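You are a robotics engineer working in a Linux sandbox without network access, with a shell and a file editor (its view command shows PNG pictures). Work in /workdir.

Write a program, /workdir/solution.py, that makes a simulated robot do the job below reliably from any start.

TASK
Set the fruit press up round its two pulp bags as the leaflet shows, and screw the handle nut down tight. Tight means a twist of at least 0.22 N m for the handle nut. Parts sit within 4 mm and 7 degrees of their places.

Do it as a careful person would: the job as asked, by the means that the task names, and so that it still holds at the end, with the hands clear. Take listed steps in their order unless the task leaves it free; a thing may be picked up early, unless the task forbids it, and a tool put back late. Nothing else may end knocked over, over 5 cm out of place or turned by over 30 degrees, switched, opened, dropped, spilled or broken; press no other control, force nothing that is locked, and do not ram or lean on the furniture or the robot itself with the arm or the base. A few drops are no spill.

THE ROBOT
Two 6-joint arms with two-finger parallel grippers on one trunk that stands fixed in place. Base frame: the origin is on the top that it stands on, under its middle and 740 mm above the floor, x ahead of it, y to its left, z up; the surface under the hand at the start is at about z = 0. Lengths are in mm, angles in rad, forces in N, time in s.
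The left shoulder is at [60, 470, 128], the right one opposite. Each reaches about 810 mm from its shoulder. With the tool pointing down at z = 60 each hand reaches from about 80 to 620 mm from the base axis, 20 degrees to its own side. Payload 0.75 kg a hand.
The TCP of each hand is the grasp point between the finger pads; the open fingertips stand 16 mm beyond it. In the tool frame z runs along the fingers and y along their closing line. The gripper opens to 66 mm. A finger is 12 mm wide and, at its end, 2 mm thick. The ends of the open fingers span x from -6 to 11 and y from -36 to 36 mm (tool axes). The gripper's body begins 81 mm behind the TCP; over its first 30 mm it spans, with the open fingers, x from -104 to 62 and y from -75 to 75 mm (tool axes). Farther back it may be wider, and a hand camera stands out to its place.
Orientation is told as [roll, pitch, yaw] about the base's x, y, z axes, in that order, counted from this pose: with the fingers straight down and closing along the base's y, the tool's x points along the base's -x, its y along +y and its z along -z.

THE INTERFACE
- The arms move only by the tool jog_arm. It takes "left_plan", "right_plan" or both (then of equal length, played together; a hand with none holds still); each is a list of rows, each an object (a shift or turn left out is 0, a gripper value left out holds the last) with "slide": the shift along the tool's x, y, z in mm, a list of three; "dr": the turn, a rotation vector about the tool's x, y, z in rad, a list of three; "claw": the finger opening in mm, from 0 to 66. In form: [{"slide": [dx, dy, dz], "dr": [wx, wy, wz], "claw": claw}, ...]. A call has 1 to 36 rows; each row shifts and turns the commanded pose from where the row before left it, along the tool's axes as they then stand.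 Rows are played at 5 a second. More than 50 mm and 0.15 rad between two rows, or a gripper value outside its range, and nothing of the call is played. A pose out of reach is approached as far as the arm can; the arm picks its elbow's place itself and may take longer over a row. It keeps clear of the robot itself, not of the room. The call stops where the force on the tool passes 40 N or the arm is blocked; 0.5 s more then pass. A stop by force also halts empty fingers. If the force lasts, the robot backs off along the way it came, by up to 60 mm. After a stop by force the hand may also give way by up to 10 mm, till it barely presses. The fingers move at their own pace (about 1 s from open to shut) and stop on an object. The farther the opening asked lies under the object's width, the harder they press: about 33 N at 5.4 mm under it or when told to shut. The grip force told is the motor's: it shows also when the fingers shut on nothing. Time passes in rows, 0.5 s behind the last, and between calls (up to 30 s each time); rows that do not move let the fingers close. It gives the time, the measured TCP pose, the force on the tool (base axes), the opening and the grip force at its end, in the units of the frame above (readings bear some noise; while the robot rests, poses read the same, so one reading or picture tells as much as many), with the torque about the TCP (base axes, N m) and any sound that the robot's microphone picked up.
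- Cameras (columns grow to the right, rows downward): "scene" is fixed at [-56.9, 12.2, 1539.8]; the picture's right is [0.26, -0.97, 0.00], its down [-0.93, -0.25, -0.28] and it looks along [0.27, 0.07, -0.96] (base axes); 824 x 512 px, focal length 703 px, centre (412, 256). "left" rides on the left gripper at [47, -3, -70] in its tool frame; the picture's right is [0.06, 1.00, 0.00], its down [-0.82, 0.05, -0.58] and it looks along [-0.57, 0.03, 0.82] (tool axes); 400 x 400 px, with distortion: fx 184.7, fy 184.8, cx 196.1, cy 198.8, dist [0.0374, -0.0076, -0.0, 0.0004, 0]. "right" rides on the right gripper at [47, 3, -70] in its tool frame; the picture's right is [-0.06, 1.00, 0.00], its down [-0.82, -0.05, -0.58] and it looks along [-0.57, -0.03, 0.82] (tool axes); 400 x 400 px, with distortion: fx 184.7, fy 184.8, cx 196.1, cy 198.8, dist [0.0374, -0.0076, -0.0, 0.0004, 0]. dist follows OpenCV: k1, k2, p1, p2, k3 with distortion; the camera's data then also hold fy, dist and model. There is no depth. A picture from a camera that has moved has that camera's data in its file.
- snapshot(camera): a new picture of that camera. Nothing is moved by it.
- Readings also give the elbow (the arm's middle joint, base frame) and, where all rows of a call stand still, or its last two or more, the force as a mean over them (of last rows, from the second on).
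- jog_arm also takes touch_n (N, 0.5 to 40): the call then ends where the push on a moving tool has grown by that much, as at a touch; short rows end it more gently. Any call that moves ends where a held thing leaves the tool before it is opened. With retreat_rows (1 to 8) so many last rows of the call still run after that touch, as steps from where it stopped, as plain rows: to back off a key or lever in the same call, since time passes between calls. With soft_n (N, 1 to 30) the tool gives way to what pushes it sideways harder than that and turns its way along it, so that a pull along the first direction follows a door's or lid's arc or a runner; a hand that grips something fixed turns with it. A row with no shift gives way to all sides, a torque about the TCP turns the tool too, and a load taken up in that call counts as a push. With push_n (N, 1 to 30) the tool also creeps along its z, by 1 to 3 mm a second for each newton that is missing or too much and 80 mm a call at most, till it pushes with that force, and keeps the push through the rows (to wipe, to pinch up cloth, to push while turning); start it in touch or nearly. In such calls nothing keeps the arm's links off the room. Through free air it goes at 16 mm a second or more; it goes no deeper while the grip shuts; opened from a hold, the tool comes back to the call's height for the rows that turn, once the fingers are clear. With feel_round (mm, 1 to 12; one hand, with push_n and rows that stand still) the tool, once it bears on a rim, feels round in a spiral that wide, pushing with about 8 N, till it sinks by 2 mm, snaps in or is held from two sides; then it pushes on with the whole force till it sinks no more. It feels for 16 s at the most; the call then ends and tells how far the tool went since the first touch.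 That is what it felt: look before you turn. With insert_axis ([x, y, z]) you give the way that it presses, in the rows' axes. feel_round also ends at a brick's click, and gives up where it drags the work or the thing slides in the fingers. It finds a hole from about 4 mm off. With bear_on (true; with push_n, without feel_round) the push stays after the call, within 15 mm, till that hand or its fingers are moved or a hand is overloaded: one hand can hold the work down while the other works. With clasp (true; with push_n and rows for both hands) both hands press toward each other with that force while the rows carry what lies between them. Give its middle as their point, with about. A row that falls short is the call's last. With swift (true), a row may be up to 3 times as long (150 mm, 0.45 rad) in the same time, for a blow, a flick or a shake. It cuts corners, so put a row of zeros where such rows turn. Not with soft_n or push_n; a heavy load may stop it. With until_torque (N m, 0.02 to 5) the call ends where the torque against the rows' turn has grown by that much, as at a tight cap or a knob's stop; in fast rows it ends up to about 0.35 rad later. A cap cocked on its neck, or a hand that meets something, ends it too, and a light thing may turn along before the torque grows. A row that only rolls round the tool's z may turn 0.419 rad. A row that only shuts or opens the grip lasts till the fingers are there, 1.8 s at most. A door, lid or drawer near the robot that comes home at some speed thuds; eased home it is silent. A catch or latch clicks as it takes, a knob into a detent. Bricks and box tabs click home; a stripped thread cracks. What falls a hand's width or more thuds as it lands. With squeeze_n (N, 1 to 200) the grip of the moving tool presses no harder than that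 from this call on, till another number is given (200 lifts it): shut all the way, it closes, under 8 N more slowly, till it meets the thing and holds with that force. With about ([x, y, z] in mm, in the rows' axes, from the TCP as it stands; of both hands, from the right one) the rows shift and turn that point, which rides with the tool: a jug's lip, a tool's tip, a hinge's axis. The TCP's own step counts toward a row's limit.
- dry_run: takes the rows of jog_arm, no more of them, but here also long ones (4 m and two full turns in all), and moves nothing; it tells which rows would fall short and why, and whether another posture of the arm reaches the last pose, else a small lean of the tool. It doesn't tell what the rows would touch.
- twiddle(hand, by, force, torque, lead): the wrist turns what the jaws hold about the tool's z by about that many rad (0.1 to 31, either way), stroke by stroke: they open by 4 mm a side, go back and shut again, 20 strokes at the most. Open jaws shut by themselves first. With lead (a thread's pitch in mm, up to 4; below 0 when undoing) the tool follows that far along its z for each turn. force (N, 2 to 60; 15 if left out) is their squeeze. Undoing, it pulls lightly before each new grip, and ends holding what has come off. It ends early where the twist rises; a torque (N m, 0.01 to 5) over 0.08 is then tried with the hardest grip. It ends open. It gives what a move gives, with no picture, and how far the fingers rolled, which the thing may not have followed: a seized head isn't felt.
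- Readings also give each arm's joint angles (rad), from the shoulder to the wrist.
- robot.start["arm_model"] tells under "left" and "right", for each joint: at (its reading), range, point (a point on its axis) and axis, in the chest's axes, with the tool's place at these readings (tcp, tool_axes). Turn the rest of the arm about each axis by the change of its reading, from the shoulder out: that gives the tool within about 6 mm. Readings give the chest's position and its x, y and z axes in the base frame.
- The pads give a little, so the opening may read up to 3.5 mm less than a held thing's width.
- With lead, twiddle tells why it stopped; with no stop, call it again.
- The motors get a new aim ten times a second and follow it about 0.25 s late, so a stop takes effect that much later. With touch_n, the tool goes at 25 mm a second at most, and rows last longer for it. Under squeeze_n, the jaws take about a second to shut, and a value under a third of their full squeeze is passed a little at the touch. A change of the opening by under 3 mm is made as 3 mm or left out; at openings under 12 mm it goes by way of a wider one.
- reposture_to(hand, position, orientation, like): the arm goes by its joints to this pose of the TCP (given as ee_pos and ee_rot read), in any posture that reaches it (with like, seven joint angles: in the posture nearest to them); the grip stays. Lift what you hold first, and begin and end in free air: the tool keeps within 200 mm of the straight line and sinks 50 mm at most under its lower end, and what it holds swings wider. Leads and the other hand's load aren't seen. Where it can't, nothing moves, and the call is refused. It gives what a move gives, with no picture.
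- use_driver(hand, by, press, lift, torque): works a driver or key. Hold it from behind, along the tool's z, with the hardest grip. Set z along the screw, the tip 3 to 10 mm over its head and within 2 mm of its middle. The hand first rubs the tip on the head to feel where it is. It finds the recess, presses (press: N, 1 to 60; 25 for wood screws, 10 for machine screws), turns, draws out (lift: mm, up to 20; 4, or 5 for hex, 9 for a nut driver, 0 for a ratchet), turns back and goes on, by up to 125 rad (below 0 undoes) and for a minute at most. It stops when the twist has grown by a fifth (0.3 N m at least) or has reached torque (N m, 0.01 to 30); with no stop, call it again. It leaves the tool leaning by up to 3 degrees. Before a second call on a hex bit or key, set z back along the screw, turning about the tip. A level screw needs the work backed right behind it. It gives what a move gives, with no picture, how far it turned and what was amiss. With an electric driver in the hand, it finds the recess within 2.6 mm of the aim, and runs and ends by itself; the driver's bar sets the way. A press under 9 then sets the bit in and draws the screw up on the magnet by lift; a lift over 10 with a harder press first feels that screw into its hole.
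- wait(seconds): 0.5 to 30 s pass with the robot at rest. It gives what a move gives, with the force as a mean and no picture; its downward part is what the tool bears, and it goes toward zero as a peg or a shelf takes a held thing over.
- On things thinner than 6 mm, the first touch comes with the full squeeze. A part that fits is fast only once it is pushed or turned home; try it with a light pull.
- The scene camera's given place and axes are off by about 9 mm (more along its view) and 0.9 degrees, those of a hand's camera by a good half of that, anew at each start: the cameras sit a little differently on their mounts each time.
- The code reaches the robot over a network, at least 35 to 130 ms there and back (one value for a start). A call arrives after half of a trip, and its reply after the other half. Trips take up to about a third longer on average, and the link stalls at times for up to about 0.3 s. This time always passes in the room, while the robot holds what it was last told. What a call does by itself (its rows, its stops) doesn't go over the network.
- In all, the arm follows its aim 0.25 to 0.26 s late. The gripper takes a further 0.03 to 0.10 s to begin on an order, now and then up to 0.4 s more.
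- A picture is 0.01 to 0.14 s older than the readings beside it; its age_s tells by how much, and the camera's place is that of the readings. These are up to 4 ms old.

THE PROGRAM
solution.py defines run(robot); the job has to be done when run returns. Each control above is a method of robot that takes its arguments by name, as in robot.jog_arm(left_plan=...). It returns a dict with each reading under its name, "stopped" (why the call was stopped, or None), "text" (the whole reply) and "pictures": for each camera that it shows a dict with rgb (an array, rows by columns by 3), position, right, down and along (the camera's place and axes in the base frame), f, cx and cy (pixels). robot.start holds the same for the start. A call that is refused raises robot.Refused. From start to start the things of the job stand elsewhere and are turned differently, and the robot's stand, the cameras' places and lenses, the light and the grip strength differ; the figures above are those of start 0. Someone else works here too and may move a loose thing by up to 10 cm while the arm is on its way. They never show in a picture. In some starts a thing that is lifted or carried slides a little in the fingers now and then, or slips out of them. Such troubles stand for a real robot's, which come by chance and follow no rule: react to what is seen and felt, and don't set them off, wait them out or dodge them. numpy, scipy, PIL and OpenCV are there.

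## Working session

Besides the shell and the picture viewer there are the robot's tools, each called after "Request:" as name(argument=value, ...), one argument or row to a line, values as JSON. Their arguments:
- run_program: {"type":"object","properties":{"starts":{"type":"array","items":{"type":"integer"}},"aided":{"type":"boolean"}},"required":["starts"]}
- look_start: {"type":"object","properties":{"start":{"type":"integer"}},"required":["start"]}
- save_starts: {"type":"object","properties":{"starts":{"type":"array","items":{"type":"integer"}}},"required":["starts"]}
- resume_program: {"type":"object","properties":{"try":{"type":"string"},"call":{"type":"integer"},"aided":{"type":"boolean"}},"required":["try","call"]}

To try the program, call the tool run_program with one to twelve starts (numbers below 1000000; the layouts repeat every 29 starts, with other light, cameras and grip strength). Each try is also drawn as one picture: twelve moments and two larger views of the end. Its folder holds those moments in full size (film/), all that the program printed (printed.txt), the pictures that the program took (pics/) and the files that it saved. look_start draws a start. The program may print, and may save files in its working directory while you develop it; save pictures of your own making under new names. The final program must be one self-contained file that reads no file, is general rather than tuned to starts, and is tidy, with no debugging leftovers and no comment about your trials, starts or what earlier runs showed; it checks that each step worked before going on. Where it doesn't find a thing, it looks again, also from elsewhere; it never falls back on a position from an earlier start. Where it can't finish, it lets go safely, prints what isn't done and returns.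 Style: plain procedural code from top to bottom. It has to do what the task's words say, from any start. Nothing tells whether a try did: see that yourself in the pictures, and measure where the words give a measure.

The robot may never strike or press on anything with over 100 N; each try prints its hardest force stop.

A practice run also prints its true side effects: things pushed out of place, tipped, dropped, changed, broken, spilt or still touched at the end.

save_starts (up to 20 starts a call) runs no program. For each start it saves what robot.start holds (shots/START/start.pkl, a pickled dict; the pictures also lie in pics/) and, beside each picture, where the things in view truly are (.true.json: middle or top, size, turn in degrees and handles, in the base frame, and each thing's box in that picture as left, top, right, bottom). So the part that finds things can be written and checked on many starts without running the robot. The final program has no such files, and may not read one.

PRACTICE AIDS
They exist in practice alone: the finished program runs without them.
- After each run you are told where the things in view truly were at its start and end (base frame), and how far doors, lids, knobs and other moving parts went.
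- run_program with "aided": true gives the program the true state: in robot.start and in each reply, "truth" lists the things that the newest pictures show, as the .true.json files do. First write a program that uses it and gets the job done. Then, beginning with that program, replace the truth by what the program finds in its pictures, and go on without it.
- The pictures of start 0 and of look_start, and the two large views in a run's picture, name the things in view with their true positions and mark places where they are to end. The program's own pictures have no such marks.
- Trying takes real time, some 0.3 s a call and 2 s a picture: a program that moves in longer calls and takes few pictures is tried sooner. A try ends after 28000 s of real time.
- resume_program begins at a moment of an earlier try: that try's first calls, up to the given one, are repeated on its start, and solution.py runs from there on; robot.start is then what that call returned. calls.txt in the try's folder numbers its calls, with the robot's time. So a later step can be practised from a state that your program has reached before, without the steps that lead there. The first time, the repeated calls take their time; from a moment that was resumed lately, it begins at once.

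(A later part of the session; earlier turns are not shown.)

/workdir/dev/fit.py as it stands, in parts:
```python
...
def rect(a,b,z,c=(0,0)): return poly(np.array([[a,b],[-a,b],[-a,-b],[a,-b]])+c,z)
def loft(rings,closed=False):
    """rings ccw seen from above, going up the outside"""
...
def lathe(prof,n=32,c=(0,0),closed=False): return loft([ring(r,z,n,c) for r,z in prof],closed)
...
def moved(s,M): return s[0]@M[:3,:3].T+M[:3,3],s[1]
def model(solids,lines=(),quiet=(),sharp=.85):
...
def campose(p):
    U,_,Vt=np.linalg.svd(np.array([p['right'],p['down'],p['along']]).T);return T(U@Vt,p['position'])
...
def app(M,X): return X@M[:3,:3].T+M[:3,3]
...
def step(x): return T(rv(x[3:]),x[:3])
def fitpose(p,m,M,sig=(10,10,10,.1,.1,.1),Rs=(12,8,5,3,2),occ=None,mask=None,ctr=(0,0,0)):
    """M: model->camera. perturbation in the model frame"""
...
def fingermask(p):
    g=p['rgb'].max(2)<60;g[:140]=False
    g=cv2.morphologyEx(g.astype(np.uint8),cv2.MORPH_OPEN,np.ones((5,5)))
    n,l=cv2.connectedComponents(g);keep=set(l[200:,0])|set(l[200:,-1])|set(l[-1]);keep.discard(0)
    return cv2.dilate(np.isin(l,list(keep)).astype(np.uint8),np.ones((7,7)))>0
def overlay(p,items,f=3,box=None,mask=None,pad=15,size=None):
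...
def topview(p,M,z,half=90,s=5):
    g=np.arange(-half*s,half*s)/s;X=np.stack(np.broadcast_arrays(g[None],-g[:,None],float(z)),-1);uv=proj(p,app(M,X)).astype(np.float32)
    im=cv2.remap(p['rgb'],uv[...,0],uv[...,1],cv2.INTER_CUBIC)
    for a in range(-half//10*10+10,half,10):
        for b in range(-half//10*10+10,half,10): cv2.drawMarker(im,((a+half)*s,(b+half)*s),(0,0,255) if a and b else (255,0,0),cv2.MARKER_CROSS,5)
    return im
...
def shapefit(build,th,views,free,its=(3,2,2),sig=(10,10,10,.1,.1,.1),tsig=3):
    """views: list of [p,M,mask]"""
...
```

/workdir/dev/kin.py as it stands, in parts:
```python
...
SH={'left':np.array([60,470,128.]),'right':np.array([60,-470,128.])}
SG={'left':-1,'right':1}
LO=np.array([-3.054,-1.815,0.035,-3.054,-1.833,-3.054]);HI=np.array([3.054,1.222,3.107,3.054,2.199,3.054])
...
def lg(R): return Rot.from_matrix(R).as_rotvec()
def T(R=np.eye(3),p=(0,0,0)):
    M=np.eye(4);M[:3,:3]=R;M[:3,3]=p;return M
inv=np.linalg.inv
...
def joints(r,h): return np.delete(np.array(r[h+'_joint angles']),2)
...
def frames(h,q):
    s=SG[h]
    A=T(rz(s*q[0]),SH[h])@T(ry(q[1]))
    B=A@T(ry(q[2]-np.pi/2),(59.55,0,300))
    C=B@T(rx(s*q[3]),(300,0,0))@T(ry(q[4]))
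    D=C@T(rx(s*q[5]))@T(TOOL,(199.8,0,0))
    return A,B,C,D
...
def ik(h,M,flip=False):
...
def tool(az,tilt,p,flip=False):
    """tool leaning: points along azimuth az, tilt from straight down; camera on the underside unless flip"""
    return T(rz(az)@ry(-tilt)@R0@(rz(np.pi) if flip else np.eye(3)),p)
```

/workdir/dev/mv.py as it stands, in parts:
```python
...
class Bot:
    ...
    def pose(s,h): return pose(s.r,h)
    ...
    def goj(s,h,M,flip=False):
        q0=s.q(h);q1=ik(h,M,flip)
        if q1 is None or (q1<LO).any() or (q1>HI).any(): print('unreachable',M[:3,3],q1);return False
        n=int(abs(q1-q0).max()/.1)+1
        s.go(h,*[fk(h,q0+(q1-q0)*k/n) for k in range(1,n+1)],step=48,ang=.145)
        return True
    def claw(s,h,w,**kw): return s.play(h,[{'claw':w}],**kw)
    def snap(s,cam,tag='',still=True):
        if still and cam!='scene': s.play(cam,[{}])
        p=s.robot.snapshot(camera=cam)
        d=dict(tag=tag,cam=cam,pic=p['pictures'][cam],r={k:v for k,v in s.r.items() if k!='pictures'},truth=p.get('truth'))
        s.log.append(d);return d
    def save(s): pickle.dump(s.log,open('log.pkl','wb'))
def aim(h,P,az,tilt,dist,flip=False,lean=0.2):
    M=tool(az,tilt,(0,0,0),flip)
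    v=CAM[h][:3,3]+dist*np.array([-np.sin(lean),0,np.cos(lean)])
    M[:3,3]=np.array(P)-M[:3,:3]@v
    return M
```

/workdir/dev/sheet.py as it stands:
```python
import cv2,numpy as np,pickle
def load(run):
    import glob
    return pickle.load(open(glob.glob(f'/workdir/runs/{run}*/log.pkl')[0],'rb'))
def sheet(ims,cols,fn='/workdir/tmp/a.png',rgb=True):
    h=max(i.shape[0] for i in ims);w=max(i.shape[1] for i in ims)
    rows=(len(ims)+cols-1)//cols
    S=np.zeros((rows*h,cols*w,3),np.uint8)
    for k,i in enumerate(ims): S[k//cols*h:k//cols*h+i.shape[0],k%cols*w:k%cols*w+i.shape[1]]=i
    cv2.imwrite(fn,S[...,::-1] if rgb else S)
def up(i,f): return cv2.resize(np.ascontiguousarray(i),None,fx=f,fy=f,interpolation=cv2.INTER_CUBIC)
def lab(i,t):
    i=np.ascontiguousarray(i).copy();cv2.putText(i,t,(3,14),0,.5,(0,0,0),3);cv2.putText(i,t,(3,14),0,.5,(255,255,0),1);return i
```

View /workdir/tmp/a.png

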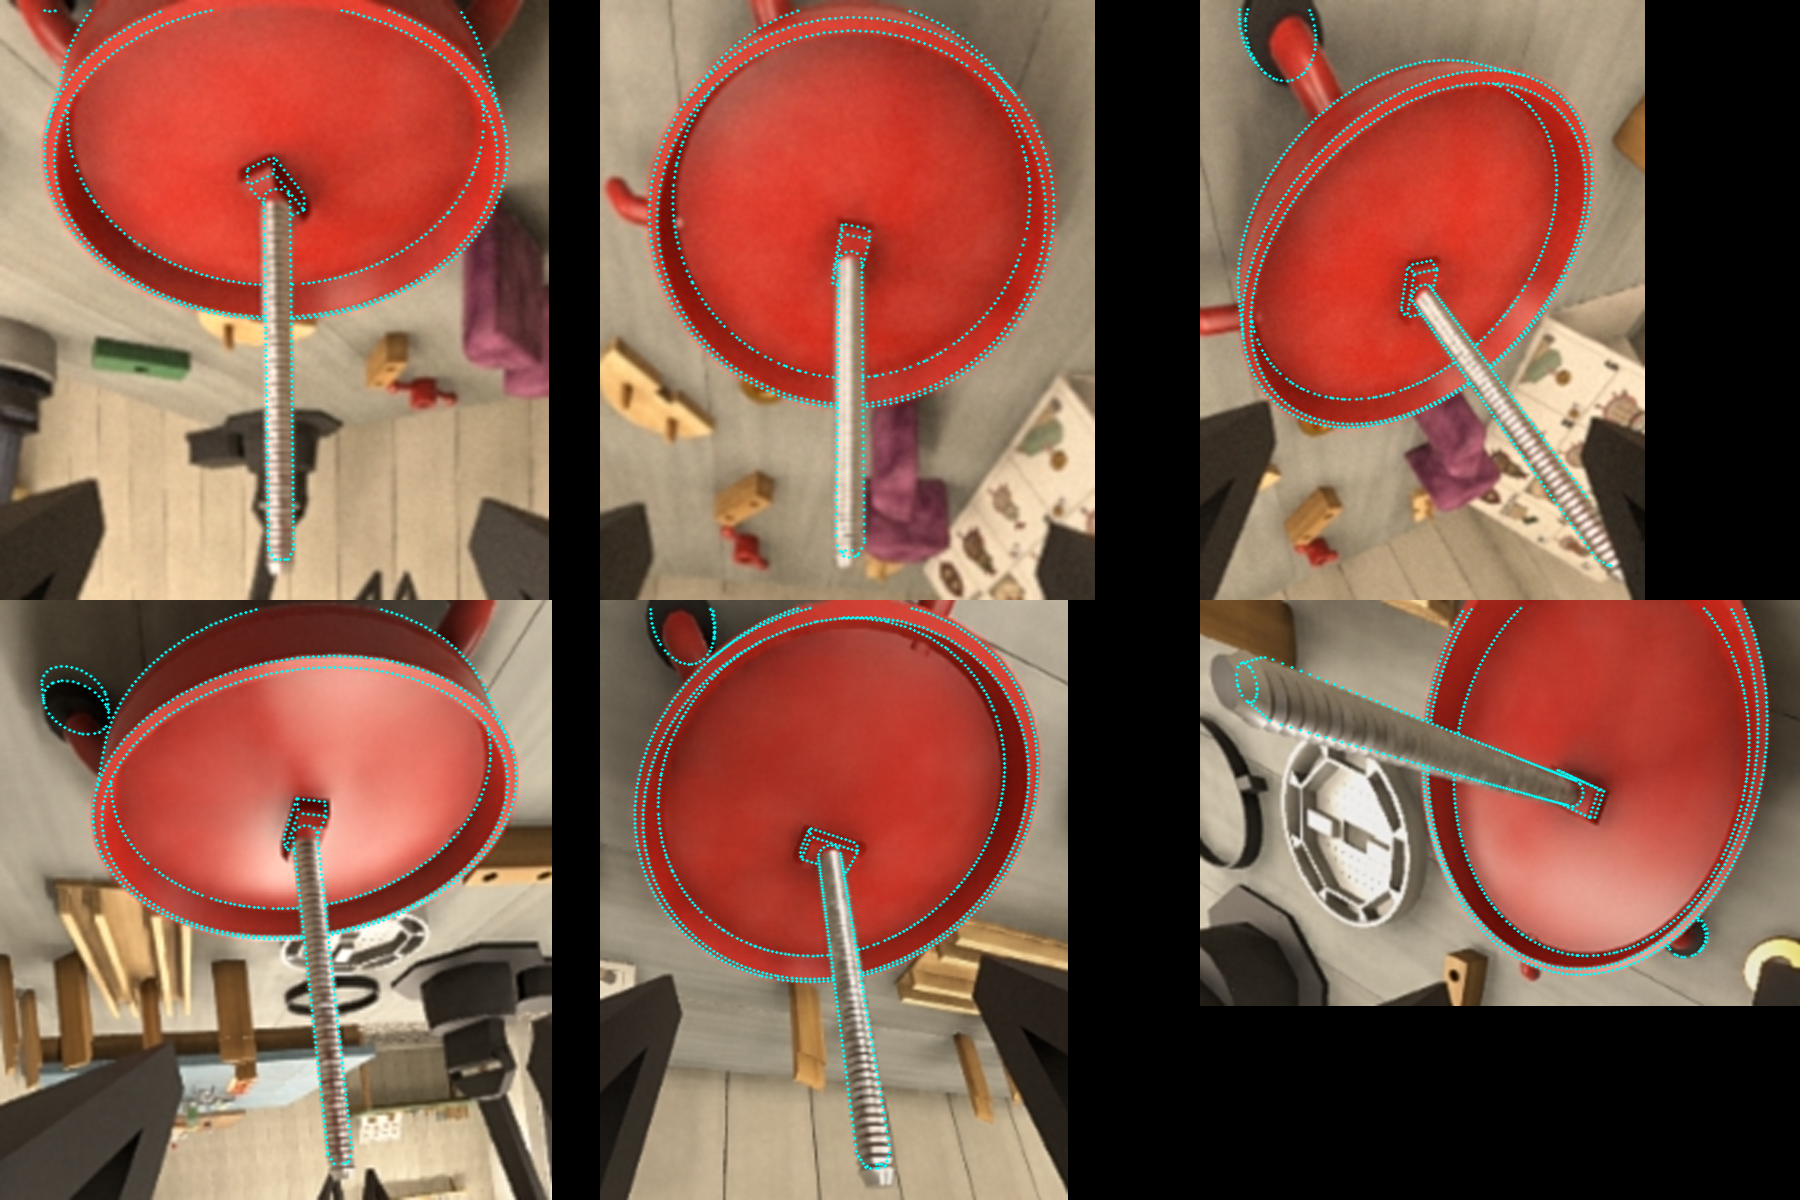

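```bash
cd /workdir; cat > tmp/t3.py <<'EOF'
import sys;sys.path.insert(0,'dev')
from sheet import *;from fit import *
np.set_printoptions(precision=2,suppress=True)
L=load('006')
def base(t):
    s=[lathe([(t['rb'],t['zb']),(t['ro'],t['zt']),(t['ri'],t['zt']),(t['rf'],t['zf'])],64),lathe([(t['rs'],t['zf']+8),(t['rs'],t['zs']-t['ch']),(t['rt'],t['zs'])],16),
       loft([rect(t['kx'],t['ky'],t['zf']),rect(t['kx'],t['ky'],t['kz'])])]
    for a in (0,120,240):
        R=T(rz(np.radians(a)))
        s.append(moved(lathe([(t['fr'],0),(t['fr'],t['fz'])],20,(t['fd'],0)),R))
        s.append(moved(rod((t['l0'],0,6),(t['l1'],0,42),t['lr']),R))
    s.append(rod((-105,0,t['s0']),(-t['sx'],0,t['s1']),t['sr']))
    return model(s)
th=dict(rb=106,zb=41,ro=113,zt=67,ri=109,rf=103,zf=47,rs=6.5,zs=253,ch=6,rt=4,kx=8,ky=16,kz=55,fr=14,fz=7,fd=114,l0=112,l1=92,lr=7,s0=46,s1=40,sx=132,sr=6)
if __name__=='__main__':
  V=[[L[k]['pic'],M@T(p=(0,0,5)),fingermask(L[k]['pic']),k] for k,M in pickle.load(open('tmp/base0.pkl','rb'))]
  th=shapefit(base,th,V,[k for k in th if k not in('ro','zs')],its=(4,4,3,3,3,2,2,2))
  m=base(th)
  pickle.dump((th,[(v[3],v[1]) for v in V]),open('tmp/base1.pkl','wb'))
  sheet([overlay(v[0],[(m,v[1])],size=600,mask=v[2]) for v in V[3::10]],3)
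EOF
time python3 tmp/t3.py | tail -2
```

```text
frac,rms [0.84 0.38] {'rb': 104.58, 'zb': 39.44, 'zt': 67.57, 'ri': 107.87, 'rf': 99.95, 'zf': 48.75, 'rs': 7.05, 'ch': 7.79, 'rt': 4.9, 'kx': 9.13, 'ky': 20.19, 'kz': 55.98, 'fr': 16.25, 'fz': 5.41, 'fd': 114.09, 'l0': 114.67, 'l1': 89.91, 'lr': 9.03, 's0': 44.75, 's1': 39.13, 'sx': 132.37, 'sr': 6.68}
frac,rms [0.85 0.36] {'rb': 104.66, 'zb': 39.28, 'zt': 67.29, 'ri': 107.86, 'rf': 99.89, 'zf': 48.63, 'rs': 7.11, 'ch': 7.97, 'rt': 4.94, 'kx': 9.42, 'ky': 20.34, 'kz': 55.93, 'fr': 16.28, 'fz': 5.2, 'fd': 114.05, 'l0': 114.7, 'l1': 89.44, 'lr': 9.07, 's0': 44.51, 's1': 38.91, 'sx': 132.32, 'sr': 6.77}
real	0m10.002s
user	0m19.175s
sys	0m0.218s
```

View /workdir/tmp/a.png

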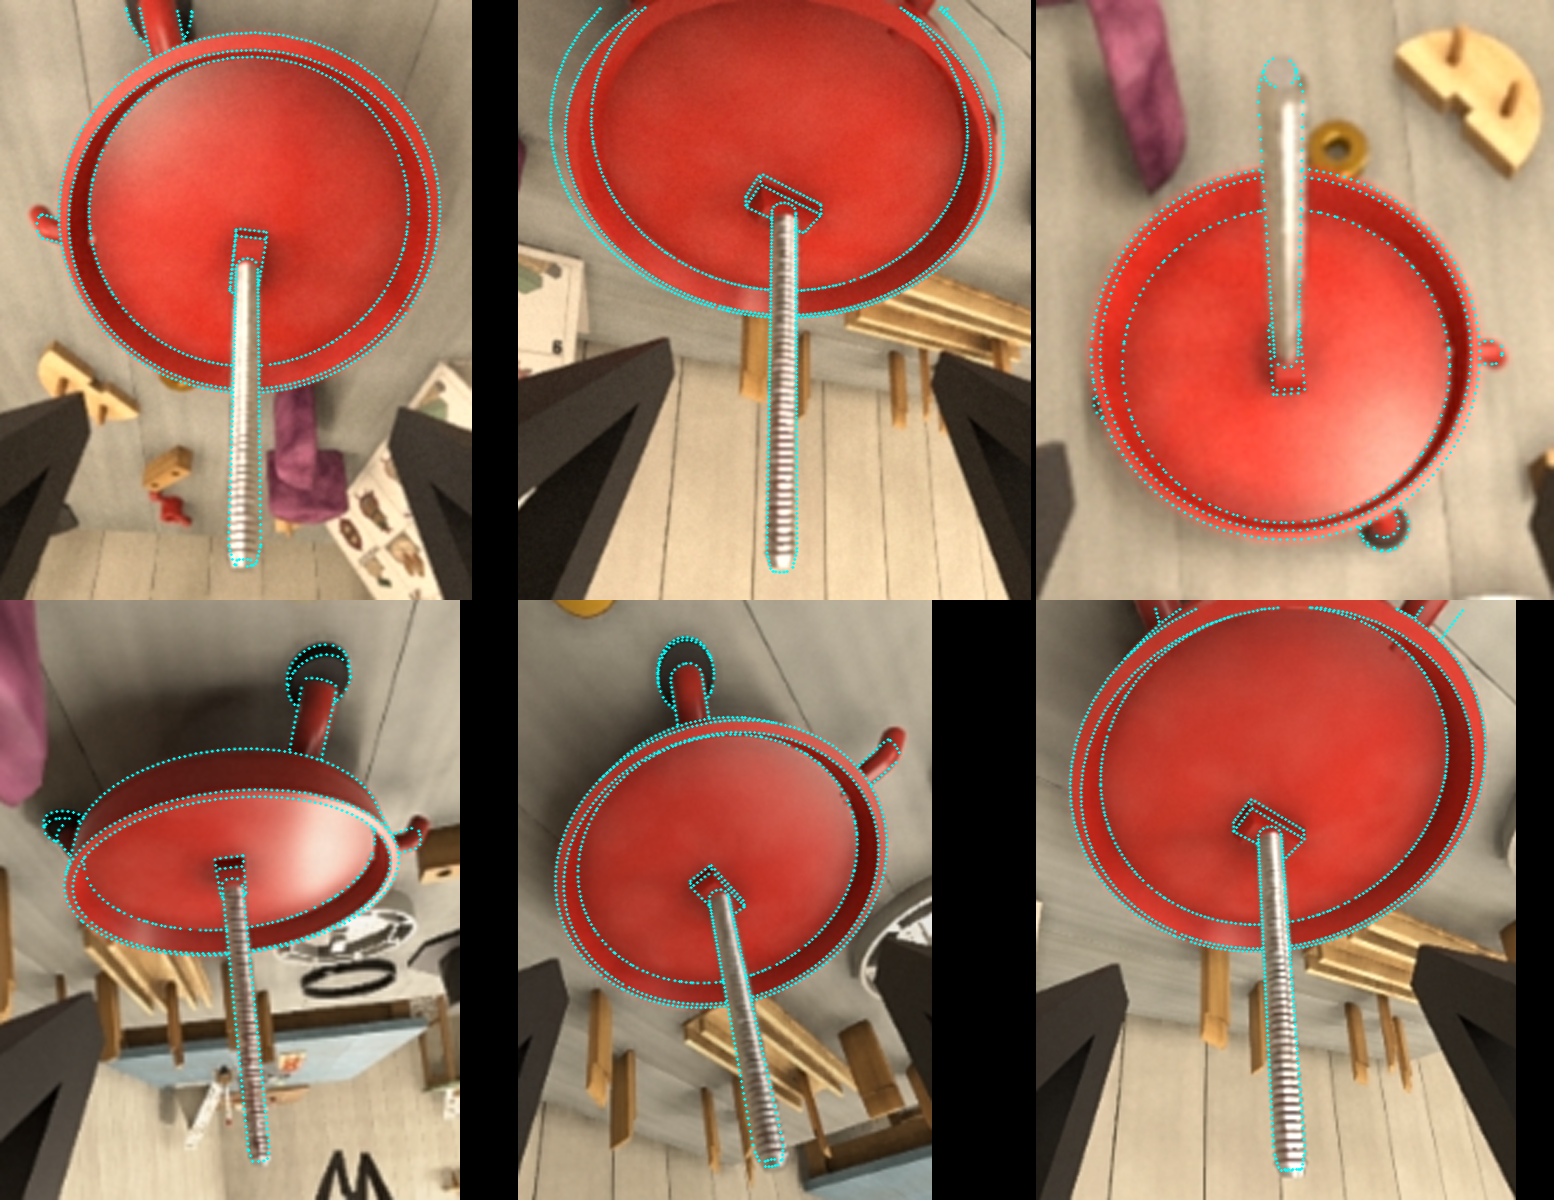

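```bash
cd /workdir; cat > tmp/t4.py <<'EOF'
import sys;sys.path.insert(0,'dev');sys.path.insert(0,'tmp')
from t3 import *
th,V=pickle.load(open('tmp/base1.pkl','rb'));m=base(th);W=T(p=(395,100,0));out=[]
for k,M in V:
    l=L[k];p=l['pic'];h=l['cam'];mk=fingermask(p)
    c=[fitpose(p,m,M@step(np.random.randn(6)*[2,2,6,.02,.02,.02]*(j>0)),Rs=(6,4,3,2,2),mask=mk) for j in range(5)]
    M,i=max(c,key=lambda c:c[1]['frac'])
    q=joints(l['r'],h);F=pose(l['r'],h);C=inv(F)@campose(p)
    E=inv(F)@W@inv(M)@inv(C)
    print(k,h[0],'%.2f'%i['frac'],q,'tool',E[:3,3].round(1),np.degrees(lg(E[:3,:3])).round(1),'world',(F[:3,:3]@E[:3,3]).round(1),np.degrees(F[:3,:3]@lg(E[:3,:3])).round(1))
    out.append(dict(k=k,h=h,q=q,F=F,C=C,M=M,H=i['H'],frac=i['frac'],r=l['r']))
print(C, inv(F)@fk(h,q))
pickle.dump(out,open('tmp/base2.pkl','wb'))
EOF
python3 tmp/t4.py
```

```text
6 l 0.89 [ 0.12  0.69  0.74  0.93  2.   -1.73] tool [-2.3 -3.6 -6.4] [-1.1 -1.8  3.7] world [-1.   5.1  5.7] [-3.4 -2.1 -1.3]
7 l 0.82 [0.3  0.1  1.44 0.61 1.54 2.88] tool [-1.8  5.1 -7. ] [-2.4  2.3  1.9] world [-3.2  1.3  8.1] [-3.4 -1.5 -0.8]
8 l 0.91 [ 0.22  0.25  1.64  0.82  1.36 -1.82] tool [-0.3 -1.8 -5.9] [-1.7 -1.9  1.9] world [-0.8  4.3  4.3] [-2.4 -2.  -0.1]
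9 l 0.88 [ 0.52  0.04  1.46  0.34  1.41 -0.99] tool [ 1.3 -8.2 -5.2] [ 0.1 -2.   1.6] world [-8.4  2.6  4.3] [-2.  -0.7 -1.5]
10 l 0.87 [ 0.83 -0.13  1.52 -0.03  1.34 -0.99] tool [ -1.1 -10.3  -6.1] [-0.1 -1.7  1.3] world [-11.5   2.7   2.2] [-1.2 -0.1 -1.8]
11 l 0.41 [0.6  0.41 0.71 0.28 1.92 1.99] tool [13.4  7.1 22.4] [-1.5 -1.  -1.7] world [-12.3 -16.2 -17.9] [1.5 1.5 1.3]
12 l 0.59 [-0.03  0.25  1.28  0.86  1.81  1.41] tool [76.5  0.7  5.1] [  0.4 -10.1   3.2] world [-14.2 -51.2  55.2] [ 9.1 -5.2 -1.8]
13 l 0.92 [ 0.18 -0.09  1.98  0.87  1.17 -1.64] tool [-0.2 -1.4 -7.5] [-1.3 -1.9  1.3] world [-1.8  5.2  5.3] [-1.8 -1.9  0. ]
14 l 0.91 [ 0.11  0.78  0.53  0.96  2.09 -1.65] tool [-2.1 -6.2 -6.2] [-1.3 -1.8  3.6] world [-3.2  6.5  5.4] [-3.4 -2.1 -1.1]
15 l 0.86 [ 0.47  0.47  0.84  0.37  1.92 -0.72] tool [ 5.1 -8.3 -3.1] [ 0.9 -1.9  2.8] world [-8.3  3.7  4.5] [-2.7 -0.3 -2.2]
16 l 0.85 [ 0.35 -0.12  1.49  0.49  1.49 -1.06] tool [-0.2 -8.3 -8. ] [-0.1 -2.   1.9] world [-8.8  3.   6.8] [-1.8 -1.4 -1.5]
17 l 0.92 [ 1.07  0.4   0.72 -0.29  1.9  -2.09] tool [-7.9 -3.3 -3.6] [-2.1 -0.8  2.3] world [-8.9  2.4  1.2] [-1.4  0.7 -2.8]
18 l 0.87 [ 1.16  0.41  0.73 -0.41  1.91  1.26] tool [11.3  1.1 -4.1] [0.8 2.2 2.5] world [-11.9  -2.   -0.4] [-0.4  2.2 -2.7]
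19 l 0.67 [ 1.33  0.48  1.13 -0.74  1.7   1.77] tool [13.4  1.1  4.1] [-3.   2.  -1.5] world [ -6.6  -2.1 -12.3] [0.1 2.3 3.1]
20 l 0.82 [ 0.91 -0.3   1.86 -0.08  1.1   0.2 ] tool [ 8.7 -7.7 -5.7] [1.7 0.1 0.7] world [-12.8   1.1   1.1] [-0.8  0.9 -1.4]
21 l 0.91 [ 0.18 -0.08  2.14  1.11  1.04 -1.83] tool [-0.4  0.7 -7.2] [-1.5 -1.6  1.1] world [-0.   5.6  4.5] [-1.4 -2.   0.6]
22 l 0.88 [ 0.38 -0.2   1.8   0.5   1.23 -1.06] tool [ 0.9 -7.4 -6.7] [-0.3 -2.   1.3] world [-8.3  2.7  5.1] [-1.7 -1.4 -0.9]
23 l 0.52 [ 1.18 -0.14  1.65 -0.43  1.26  0.89] tool [ -2.7 -19.   18.6] [-3.7  6.7 -3. ] world [  5.1 -22.  -14.3] [3.6 5.8 4.6]
24 l 0.84 [ 0.25 -0.11  1.91  0.89  1.16 -1.52] tool [-1.6 -1.3 -7.9] [-0.7 -2.1  1.5] world [-1.7  4.8  6.4] [-1.9 -1.8 -0.5]
25 l 0.82 [ 0.47  0.24  1.34  0.56  1.45 -1.38] tool [-1.  -6.  -4.8] [-0.8 -2.4  1.8] world [-5.4  3.2  4.6] [-2.7 -1.1 -1.1]
26 l 0.88 [ 0.95 -0.43  2.2  -0.3   0.68 -0.44] tool [ 3.3 -7.  -6.4] [ 0.6 -0.5  0. ] world [-8.9  4.7 -0.2] [-0.4  0.5 -0.5]
27 l 0.83 [0.18 0.06 1.66 0.93 1.43 1.5 ] tool [14.5  2.2 -7.9] [1.1 1.8 1.9] world [-2.3 -2.2 16.4] [-2.  -2.  -0.2]
28 l 0.95 [ 0.47 -0.29  1.91  0.45  1.1   2.27] tool [ 4.2  5.6 -7. ] [-0.6  2.5  0.9] world [-5.5 -1.4  8.2] [-2.4 -0.9 -1.1]
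29 l 0.82 [0.24 0.07 1.26 0.68 1.67 1.83] tool [11.2  5.5 -8.8] [0.2 2.4 2.3] world [-5.8 -2.5 13.9] [-2.6 -1.3 -1.6]
30 l 0.48 [0.58 0.26 0.97 0.34 1.73 2.13] tool [ 7.6  7.2 21.2] [-1.  -0.5 -2.2] world [ -8.6 -14.1 -16.9] [0.7 1.7 1.7]
31 l 0.87 [0.27 0.01 1.78 0.89 1.26 1.55] tool [ 8.1  1.7 -7. ] [1.  2.7 1.4] world [-1.7  0.1 10.7] [-2.8 -1.6 -0.2]
32 l 0.88 [ 0.37  0.22  1.26  0.46  1.6  -1.34] tool [ 0.2 -6.4 -4.9] [-0.6 -2.2  2.1] world [-5.6  3.5  4.6] [-2.5 -1.1 -1.5]
33 l 0.84 [ 0.65 -0.01  1.71  0.27  1.08 -0.67] tool [ 3.1 -8.3 -4.3] [ 0.4 -1.6  0.9] world [-9.4  1.7  2.5] [-1.5 -0.6 -1. ]
34 l 0.82 [ 0.94 -0.21  1.46  0.04  1.42  1.8 ] tool [ 9.8  2.9 -9.1] [-0.2  2.9  1.2] world [-10.8  -2.    8.2] [-1.6  1.3 -2.4]
35 l 0.82 [ 1.11 -0.34  1.99 -0.47  0.87 -2.42] tool [-3.1  7.5 -6.7] [-0.7 -0.4  0.9] world [-9.9 -2.5  2.7] [ 0.3  0.3 -1.1]
54 r 0.91 [ 0.47  0.51  1.09  0.95  1.41 -1.49] tool [ 5.  -0.4  3.4] [-2.5  2.   2.4] world [ 0.4  0.  -6.1] [-2.9  2.7  0.6]
55 r 0.90 [ 1.17  0.29  1.36 -0.28  0.93  0.49] tool [ 3.5 -9.9 -1.3] [1.6 0.3 1.3] world [ 4.4 -9.6 -1. ] [-0.6 -0.2 -2. ]
56 r 0.86 [ 1.27  0.44  1.19 -0.56  1.02  0.95] tool [ 0.2 -8.6 -3. ] [ 2.4 -0.8  2.2] world [ 2.3 -8.6  2.1] [ 0.1 -0.9 -3.2]
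57 r 0.91 [ 0.43  0.04  1.77  0.92  1.09 -1.48] tool [6.3 0.5 0.8] [-2.5  1.8  1.7] world [-0.6 -3.4 -5.3] [-1.8  2.9  0.9]
58 r 0.92 [ 0.52  0.43  1.08  0.78  1.39 -2.5 ] tool [-3.5  0.3  2.1] [-3.5 -1.   2.3] world [-3.7  1.5 -0.7] [-3.5  2.5  0. ]
59 r 0.91 [ 1.16  0.16  1.75 -0.43  0.52  0.61] tool [ 4.1 -8.1 -0.7] [1.  0.5 0.8] world [ 3.9 -7.9 -2.3] [-0.4  0.2 -1.3]
60 r 0.91 [ 1.02 -0.03  1.72  0.04  0.76 -0.06] tool [ 6.2 -7.  -1.3] [0.7 1.5 1.1] world [ 3.3 -8.3 -2.9] [-1.2  0.9 -1.3]
61 r 0.88 [ 0.89  0.22  1.02  0.14  1.51 -0.35] tool [ 6.9 -6.3 -2.7] [1.2 2.1 2.4] world [ 3.7 -9.  -0.3] [-2.   0.5 -2.7]
62 r 0.86 [0.9  0.29 1.38 0.25 0.89 1.53] tool [  1.3 -14.7   0.6] [ 1.6 -2.5  1.1] world [-9.8 -7.3 -8.2] [-2.5  0.1 -1.8]
63 r 0.89 [ 1.32  0.36  1.44 -0.79  0.86  1.17] tool [-1.4 -8.3 -3.2] [ 1.8 -1.1  1.8] world [ 2.9 -7.9  3.3] [ 0.7 -0.9 -2.5]
64 r 0.91 [ 1.21  0.58  0.73 -0.27  1.47  0.75] tool [  2.4 -10.7  -2.8] [ 2.4 -0.5  2.6] world [  1.6 -11.1   1. ] [-0.8 -0.8 -3.4]
65 r 0.89 [ 0.89  0.29  1.26  0.3   1.01 -0.5 ] tool [ 6.8 -4.6  0.6] [0.  1.9 1.2] world [ 3.1 -6.1 -4.7] [-1.7  1.2 -1. ]
66 r 0.97 [0.96 0.15 1.1  0.11 1.38 2.94] tool [-7.6 -6.  -2.7] [-1.7 -2.6  2.1] world [-8.6 -5.  -1.4] [-2.6  0.6 -2.7]
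67 r 0.88 [0.99 0.37 0.97 0.08 1.43 0.02] tool [ 5.7 -7.5 -1.6] [2.1 1.4 2.3] world [ 2.9 -9.1 -1.2] [-2.  -0.  -2.7]
68 r 0.88 [ 0.64  0.56  0.75  0.52  1.66 -0.64] tool [ 6.9 -5.9  1. ] [0.2 2.6 2.8] world [ 3.8 -6.2 -5.4] [-3.   1.5 -1.8]
69 r 0.91 [0.4  0.72 0.78 1.   1.64 1.42] tool [ -4.6 -13.2   2.6] [ 2.6 -2.5  3. ] world [-10.3  -6.6  -7.3] [-4.2  2.   0. ]
70 r 0.89 [ 0.87 -0.26  2.15  0.5   0.44 -0.63] tool [ 7.  -3.  -1.2] [-1.4  1.6  0.7] world [ 0.4 -6.1 -4.6] [-0.9  2.   0.6]
71 r 0.94 [0.89 0.4  1.02 0.33 1.15 2.58] tool [-4.8 -9.8  0.8] [-0.7 -3.5  1.7] world [-10.2  -1.6  -3.6] [-3.3  1.1 -1.8]
72 r 0.95 [0.66 0.7  0.69 0.73 1.5  1.93] tool [ -5.9 -14.3   3.6] [ 0.6 -3.3  2.7] world [-12.9  -6.6  -6.5] [-3.9  1.  -1.5]
73 r 0.92 [0.76 0.58 0.9  0.47 1.35 2.13] tool [ -6.6 -11.7   2.6] [ 0.4 -3.3  2.5] world [-10.8  -6.1  -5.7] [-3.6  1.1 -1.8]
74 r 0.92 [ 0.84  0.39  0.98  0.34  1.35 -2.74] tool [-8.   0.5  1.6] [-2.3 -1.3  2.3] world [-7.  -2.5 -3.5] [-2.5  1.3 -2. ]
75 r 0.91 [ 0.57  0.21  1.62  0.99  0.98 -1.46] tool [5.2 1.7 2.8] [-2.4  1.7  1.5] world [-1.8 -0.8 -5.9] [-1.7  2.6  1.1]
76 r 0.90 [ 1.21  0.53  0.79 -0.28  1.43  1.05] tool [  1.3 -11.5  -3. ] [ 2.2 -1.4  2.4] world [ -0.3 -11.9  -0.2] [-0.8 -0.9 -3.3]
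77 r 0.89 [ 1.23  0.39  1.15 -0.36  1.14  0.7 ] tool [  1.2 -18.6  -1.9] [-0.3 -0.3 -1.7] world [  9.  -16.4   0.9] [-0.4 -0.7  1.5]
78 r 0.90 [ 1.22  0.19  1.44 -0.36  0.94  0.6 ] tool [  2.7 -10.5  -2.5] [1.6 0.  1.3] world [  4.4 -10.2   0.3] [-0.4 -0.3 -2. ]
79 r 0.93 [0.97 0.3  1.35 0.18 0.83 2.85] tool [-7.2 -9.9  0.6] [-1.  -2.6  0.9] world [-11.1  -1.   -5. ] [-2.5  0.8 -1.3]
80 r 0.97 [0.77 0.36 0.8  0.35 1.56 2.49] tool [ -8.4 -10.8  -1.1] [-1.  -3.   2.5] world [-11.4  -6.9  -3.3] [-3.   0.6 -2.6]
81 r 0.89 [ 0.58  0.56  1.03  0.7   1.37 -1.37] tool [ 5.6 -0.6  3.4] [-2.1  2.1  2.2] world [ 1.2 -1.7 -6.3] [-2.9  2.3 -0.3]
82 r 0.90 [ 0.36  0.89  0.41  0.89  1.82 -1.42] tool [ 7.1 -1.2  3. ] [-2.1  2.1  3.4] world [ 2.2 -1.5 -7.3] [-3.6  2.6 -0.6]
83 r 0.89 [ 0.75  0.16  1.27  0.39  1.23 -0.72] tool [ 6.8 -4.4 -0.6] [-0.2  2.4  1.9] world [ 3.5 -6.4 -3.4] [-2.2  1.6 -1.4]
[[ -0.06  -0.82  -0.58  46.73]
 [  1.    -0.05  -0.03   3.33]
 [  0.    -0.58   0.82 -69.34]
 [  0.     0.     0.     1.  ]] [[ 1.    0.    0.    0.33]
 [-0.    1.   -0.    0.13]
 [-0.    0.    1.    0.08]
 [ 0.    0.    0.    1.  ]]
```

```bash
cd /workdir; cat > tmp/t5.py <<'EOF'
import sys;sys.path.insert(0,'dev');sys.path.insert(0,'tmp')
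from fit import *;import pickle
np.set_printoptions(precision=2,suppress=True,linewidth=200)
O=[o for o in pickle.load(open('tmp/base2.pkl','rb')) if o['frac']>.8 and o['k']!=77]
W=T(p=(395,100,0))
def axes(h,q):
    A,B,C,D=frames(h,q);s=SG[h]
    ax=np.array([[0,0,s],A[:3,1],B[:3,1],s*B[:3,0],C[:3,1],s*C[:3,0]]);pt=np.array([A[:3,3],A[:3,3],B[:3,3],C[:3,3],C[:3,3],C[:3,3]])
    ms=[(1,.8,app(A,np.array([30,0,200.]))),(2,.9,app(B,np.array([170,0,0.]))),(5,.9,app(D,np.array([-8,0,-110.])))]
    tau=np.array([sum(m*ax[j]@np.cross(c-pt[j],[0,0,-9.81e-3]) for i,m,c in ms if i>=j) for j in range(6)])
    return ax,pt,tau
def tw(a,p,P): return np.r_[np.cross(a,P-p),a]
def feats(o):
    h,q,F=o['h'],o['q'],o['F'];ax,pt,tau=axes(h,q);P=F[:3,3];f={}
    for i in range(3):
        e=np.eye(3)[i]
        f['Tt%d'%i]=(np.r_[F[:3,i],0,0,0],10);f['Tr%d'%i]=(tw(F[:3,i],P,P),.03)
        f['Wt%d'%i]=(np.r_[e,0,0,0],10);f['Wr%d'%i]=(tw(e,W[:3,3],P),.03)
    for j in range(6):
        for nm,v in dict(c=1,q=q[j],s=np.sin(q[j]),co=np.cos(q[j]),g=tau[j],sg=np.tanh(tau[j]/.05)).items():
            f[f'J{j}{nm}']=(tw(ax[j],pt[j],P)*v,.05)
            f[f'R{j}{nm}']=(tw(ax[j],P,P)*v,.05)
    return f
def setup(h):
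    rows=[]
    for o in O:
        if o['h']!=h: continue
        F=o['F'];Tt=W@inv(o['M'])@inv(o['C']);y=np.r_[Tt[:3,3]-F[:3,3],lg(Tt[:3,:3]@F[:3,:3].T)]
        d=Tt[:3,3]-W[:3,3];K=np.eye(6);K[:3,3:]=-np.array([[0,-d[2],d[1]],[d[2],0,-d[0]],[-d[1],d[0],0]])
        S=K@inv(o['H']+np.eye(6)*1e-3)@K.T*9+np.diag([.3]*3+[.001]*3)**2
        rows.append((feats(o),y,np.linalg.cholesky(inv(S)).T))
    return rows
def solve(rows,ks):
    A=np.vstack([Wh@np.array([f[k][0]*f[k][1] for k in ks]).T for f,y,Wh in rows]);b=np.concatenate([Wh@y for f,y,Wh in rows])
    H=A.T@A+np.eye(len(ks));x=np.linalg.solve(H,A.T@b);r=b-A@x
    R=np.array([y-np.array([f[k][0]*f[k][1] for k in ks]).T@x for f,y,Wh in rows])
    return r@r+x@x+np.linalg.slogdet(H)[1],x,R
if __name__=='__main__':
  RW={h:setup(h) for h in SH};allk=list(RW['left'][0][0]);ks=[k for k in allk if k[0]=='T']+['Wt0','Wt1','Wr2']
  for it in range(12):
    sc={k:sum(solve(RW[h],ks+[k])[0] for h in SH) for k in allk if k not in ks};o=sorted(sc,key=sc.get);ks.append(o[0])
    print([(k,round(sc[k])) for k in o[:4]],[np.sqrt((solve(RW[h],ks)[2]**2).mean(0))*([1]*3+[57.3]*3) for h in SH])
  for h in SH:
    _,x,R=solve(RW[h],ks);print({k:round(float(v*RW[h][0][0][k][1]*(1 if 't' in k else 57.3)),2) for k,v in zip(ks,x)})
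EOF
python3 tmp/t5.py
```

```text
[('J3c', 4557), ('R3c', 5898), ('J3co', 5938), ('R3co', 7607)] [array([1.96, 1.82, 1.59, 0.5 , 0.37, 0.27]), array([3.64, 3.58, 4.7 , 1.27, 0.77, 0.92])]
[('J4c', 779), ('R4c', 981), ('J4sg', 1260), ('R4sg', 1388)] [array([1.26, 1.36, 1.76, 0.31, 0.24, 0.29]), array([1.1 , 1.13, 1.14, 0.21, 0.2 , 0.27])]
[('J3q', 692), ('Wt2', 693), ('J3s', 695), ('J3g', 705)] [array([1.25, 1.33, 1.75, 0.33, 0.19, 0.31]), array([0.93, 1.14, 1.02, 0.19, 0.17, 0.24])]
[('J0s', 669), ('J0q', 677), ('J2c', 681), ('J2sg', 681)] [array([1.2 , 1.34, 1.78, 0.33, 0.19, 0.35]), array([0.8 , 1.1 , 1.06, 0.19, 0.16, 0.25])]
[('J1co', 645), ('J2c', 648), ('J2sg', 648), ('J2s', 648)] [array([1.24, 1.2 , 1.68, 0.3 , 0.2 , 0.34]), array([0.79, 1.07, 1.07, 0.19, 0.17, 0.25])]
[('J2co', 630), ('J2q', 634), ('J4s', 638), ('J2s', 640)] [array([1.26, 1.21, 1.69, 0.3 , 0.2 , 0.35]), array([0.8 , 1.  , 1.13, 0.19, 0.17, 0.25])]
[('J2s', 623), ('J2c', 623), ('J2sg', 623), ('J1s', 625)] [array([1.32, 1.23, 1.59, 0.3 , 0.2 , 0.32]), array([0.81, 0.99, 1.14, 0.19, 0.17, 0.25])]
[('R5g', 620), ('J5g', 620), ('J1s', 621), ('R5c', 622)] [array([1.31, 1.24, 1.6 , 0.3 , 0.2 , 0.31]), array([0.83, 0.99, 1.14, 0.19, 0.16, 0.26])]
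[('J1s', 617), ('J1q', 618), ('R5c', 619), ('J5c', 619)] [array([1.3 , 1.26, 1.6 , 0.31, 0.2 , 0.32]), array([0.83, 0.92, 0.98, 0.19, 0.16, 0.27])]
[('J4co', 612), ('R1co', 612), ('R4s', 612), ('J4q', 612)] [array([1.28, 1.28, 1.59, 0.31, 0.2 , 0.33]), array([0.84, 0.86, 0.92, 0.19, 0.15, 0.29])]
[('J5c', 610), ('R5c', 610), ('R0s', 611), ('R5co', 611)] [array([1.29, 1.28, 1.59, 0.31, 0.2 , 0.33]), array([0.84, 0.86, 0.92, 0.19, 0.15, 0.29])]
[('R5co', 609), ('R0s', 609), ('J5co', 609), ('J5g', 609)] [array([1.22, 1.29, 1.59, 0.3 , 0.2 , 0.35]), array([0.86, 0.81, 0.9 , 0.18, 0.15, 0.31])]
{'Tt0': 2.9, 'Tr0': -0.26, 'Tt1': -0.74, 'Tr1': 0.39, 'Tt2': -0.22, 'Tr2': 0.38, 'Wt0': -2.1, 'Wt1': 9.16, 'Wr2': 0.84, 'J3c': 2.23, 'J4c': -0.43, 'J3q': 0.38, 'J0s': 0.65, 'J1co': -0.1, 'J2co': -0.32, 'J2s': -0.25, 'R5g': -1.84, 'J1s': 0.18, 'J4co': -0.11, 'J5c': -2.03, 'R5co': 0.27}
{'Tt0': -0.33, 'Tr0': -0.24, 'Tt1': -6.82, 'Tr1': -0.49, 'Tt2': 2.1, 'Tr2': 0.89, 'Wt0': 2.59, 'Wt1': -0.99, 'Wr2': -0.1, 'J3c': -2.27, 'J4c': 2.11, 'J3q': -0.13, 'J0s': 1.08, 'J1co': -0.6, 'J2co': -0.5, 'J2s': 0.4, 'R5g': -5.09, 'J1s': 0.49, 'J4co': -0.35, 'J5c': 2.34, 'R5co': 0.14}
```

```bash
cd /workdir
cat > solution.py <<'EOF'
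import sys;sys.path.insert(0,'/workdir/dev')
from mv import *
D=np.radians
def run(robot):
    b=Bot(robot)
    b.goj('left',tool(-.6,0,(220,300,280)))
    b.goj('right',tool(1.1,.3,(220,-150,280)))
    for w in (66,50,35,20,8,0):
        b.claw('right',w);b.snap('right','fing')
    b.claw('right',66)
    P=np.array([190,190,190.])
    b.goj('left',tool(D(-10),0,P))
    b.goj('right',aim('right',P+[0,0,70],D(79),D(80),230))
    for az in (-11,-56,-101,-146,-191,79):
        b.goj('left',tool(D(az),0,P));b.snap('right','hand')
    b.goj('left',tool(D(-11),0,P))
    b.goj('right',aim('right',P+[0,0,25],D(79),D(80),150))
    for az,w in ((-11,66),(-101,66),(-101,0),(79,30)):
        b.goj('left',tool(D(az),0,P));b.claw('left',w);b.snap('right','hand')
    b.snap('scene')
    b.save()
EOF
```

```text
(no output)
```

Request:
run_program(
  starts=[13],
)

```text
start 13: the program ran to its end; ended at 73 s after 66 calls; force stops 0; side effects: none; picture: runs/007_start13/film.png
truly, at the start (base frame, mm): press base middle [395.0, 100.0, 124.0], turned -90.0 degrees; cage floor middle [287.0, 329.0, 12.0], turned -89.0 degrees; oak stave middle [649.0, 423.0, 60.0], turned 68.0 degrees; oak stave middle [511.0, 469.0, 68.0], turned -110.0 degrees; oak stave middle [593.0, 160.0, 60.0], turned 60.0 degrees; oak stave middle [412.0, 424.0, 60.0], turned -174.0 degrees; oak stave middle [583.0, 409.0, 60.0], turned 46.0 degrees; oak stave middle [662.0, 257.0, 60.0], turned 12.0 degrees; oak stave middle [387.0, 592.0, 60.0], turned -128.0 degrees; oak stave middle [657.0, 529.0, 60.0], turned 62.0 degrees; cage hoop middle [245.0, 547.0, 9.0], turned 117.0 degrees; pulp bag middle [476.0, -97.0, 46.0], turned 102.0 degrees; half-moon board middle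 [248.0, -102.0, 20.0], turned 129.0 degrees; press block middle [203.0, 171.0, 17.0], turned -85.0 degrees; pulp bag middle [518.0, -217.0, 46.0], turned -172.0 degrees; half-moon board middle [542.0, -396.0, 20.0], turned -77.0 degrees
truly, at the end (base frame, mm): press base middle [395.0, 100.0, 124.0], turned -90.0 degrees; cage floor middle [287.0, 329.0, 12.0], turned -89.0 degrees; oak stave middle [649.0, 423.0, 60.0], turned 68.0 degrees; oak stave middle [511.0, 469.0, 68.0], turned -110.0 degrees; oak stave middle [593.0, 160.0, 60.0], turned 60.0 degrees; oak stave middle [412.0, 424.0, 60.0], turned -174.0 degrees; oak stave middle [583.0, 409.0, 60.0], turned 46.0 degrees; oak stave middle [662.0, 257.0, 60.0], turned 12.0 degrees; oak stave middle [387.0, 592.0, 60.0], turned -128.0 degrees; oak stave middle [657.0, 529.0, 60.0], turned 62.0 degrees; cage hoop middle [245.0, 547.0, 9.0], turned 117.0 degrees; pulp bag middle [476.0, -97.0, 46.0], turned 102.0 degrees; half-moon board middle [248.0, -102.0, 20.0], turned 129.0 degrees; press block middle [203.0, 171.0, 17.0], turned -85.0 degrees; pulp bag middle [518.0, -217.0, 46.0], turned -172.0 degrees; half-moon board middle [542.0, -396.0, 20.0], turned -77.0 degrees
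unreachable [163.784  39.408 288.274] [ 1.364 -0.054  1.993  3.067  0.194 -3.071]
unreachable [179.044 117.913 245.311] [ 1.367  0.244  1.756  3.096  0.254 -3.1  ]
```

```bash
cd /workdir; cat > tmp/t6.py <<'EOF'
import sys;sys.path.insert(0,'dev')
from sheet import *;from fit import *
L=[l for l in load('007') if l['tag']=='hand'];ims=[]
for k,(a,ctr,half,s) in {0:(0,-90,130,2),2:(1,-90,130,2),5:(1,-90,130,2),6:(0,-40,65,4),7:(1,-40,65,4),9:(1,-40,65,4)}.items():
    l=L[k];p=l['pic'];M=inv(campose(p))@pose(l['r'],'left')
    G=np.array([[1,0,0,0],[0,0,1,0],[0,-1,0,ctr],[0,0,0,1.]]) if a==0 else np.array([[0,0,-1,0],[1,0,0,0],[0,-1,0,ctr],[0,0,0,1.]])
    im=topview(p,M@G,0,half+half%10,s);im=(255*(im/255.)**.6).astype(np.uint8);ims.append(im)
sheet(ims,3)
EOF
python3 tmp/t6.py
```

```text
(no output)
```

View /workdir/tmp/a.png

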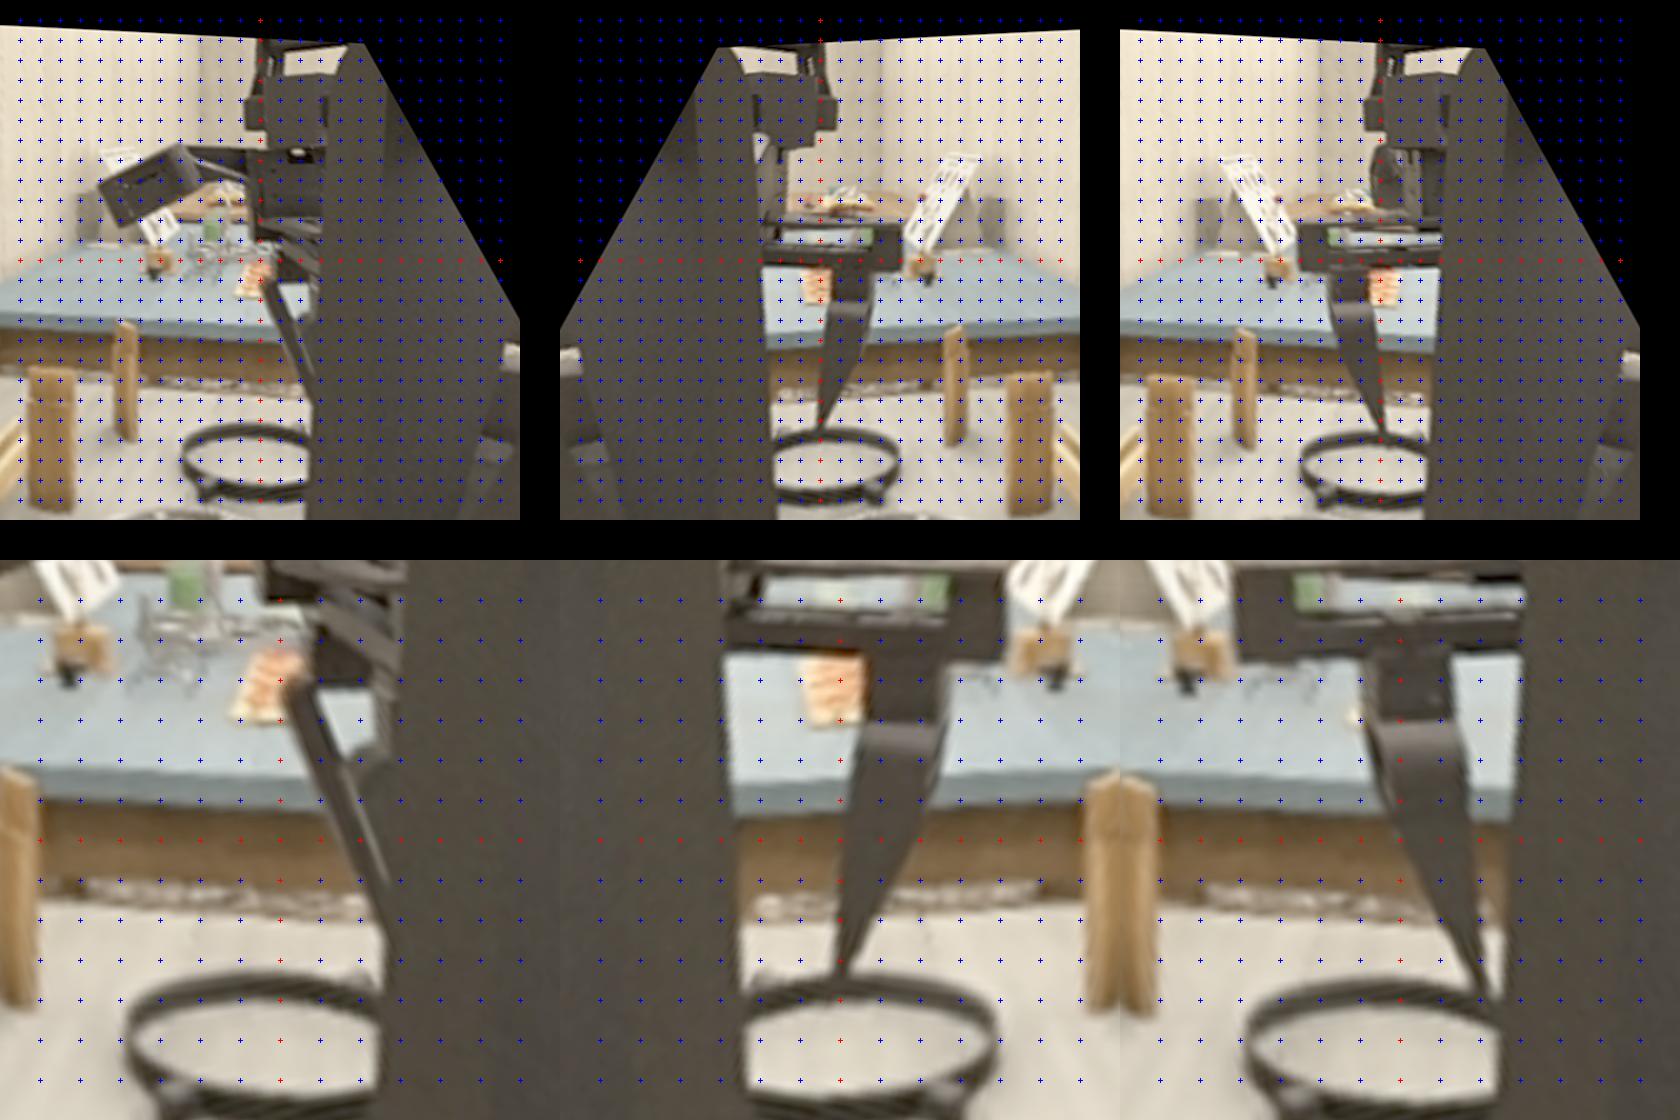

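```bash
cd /workdir; python3 - <<'EOF'
s=open('dev/mv.py').read()
s=s.replace("q0=s.q(h);q1=ik(h,M,flip)\n","q0=s.q(h);q1=ik(h,M)\n        if q1 is not None: q1=min([q1,ik(h,M,True)],key=lambda q:abs(q-q0).sum()+100*((q<LO)|(q>HI)).any())\n")
open('dev/mv.py','w').write(s)
s=open('solution.py').read()
s=s.replace("""    for w in (66,50,35,20,8,0):
        b.claw('right',w);b.snap('right','fing')
    b.claw('right',66)
""","").replace("P+[0,0,70],D(79),D(80),230","P+[0,0,60],D(79),D(85),260").replace("(-11,-56,-101,-146,-191,79)","(-11,-56,-101,79)")
open('solution.py','w').write(s)
s=open('tmp/t6.py').read()
s=s.replace("'007'","'008'").replace("5:(1","3:(1").replace("6:(0","4:(0").replace("7:(1","5:(1").replace("9:(1","7:(1")
open('tmp/t6.py','w').write(s)
EOF
```

```text
(no output)
```

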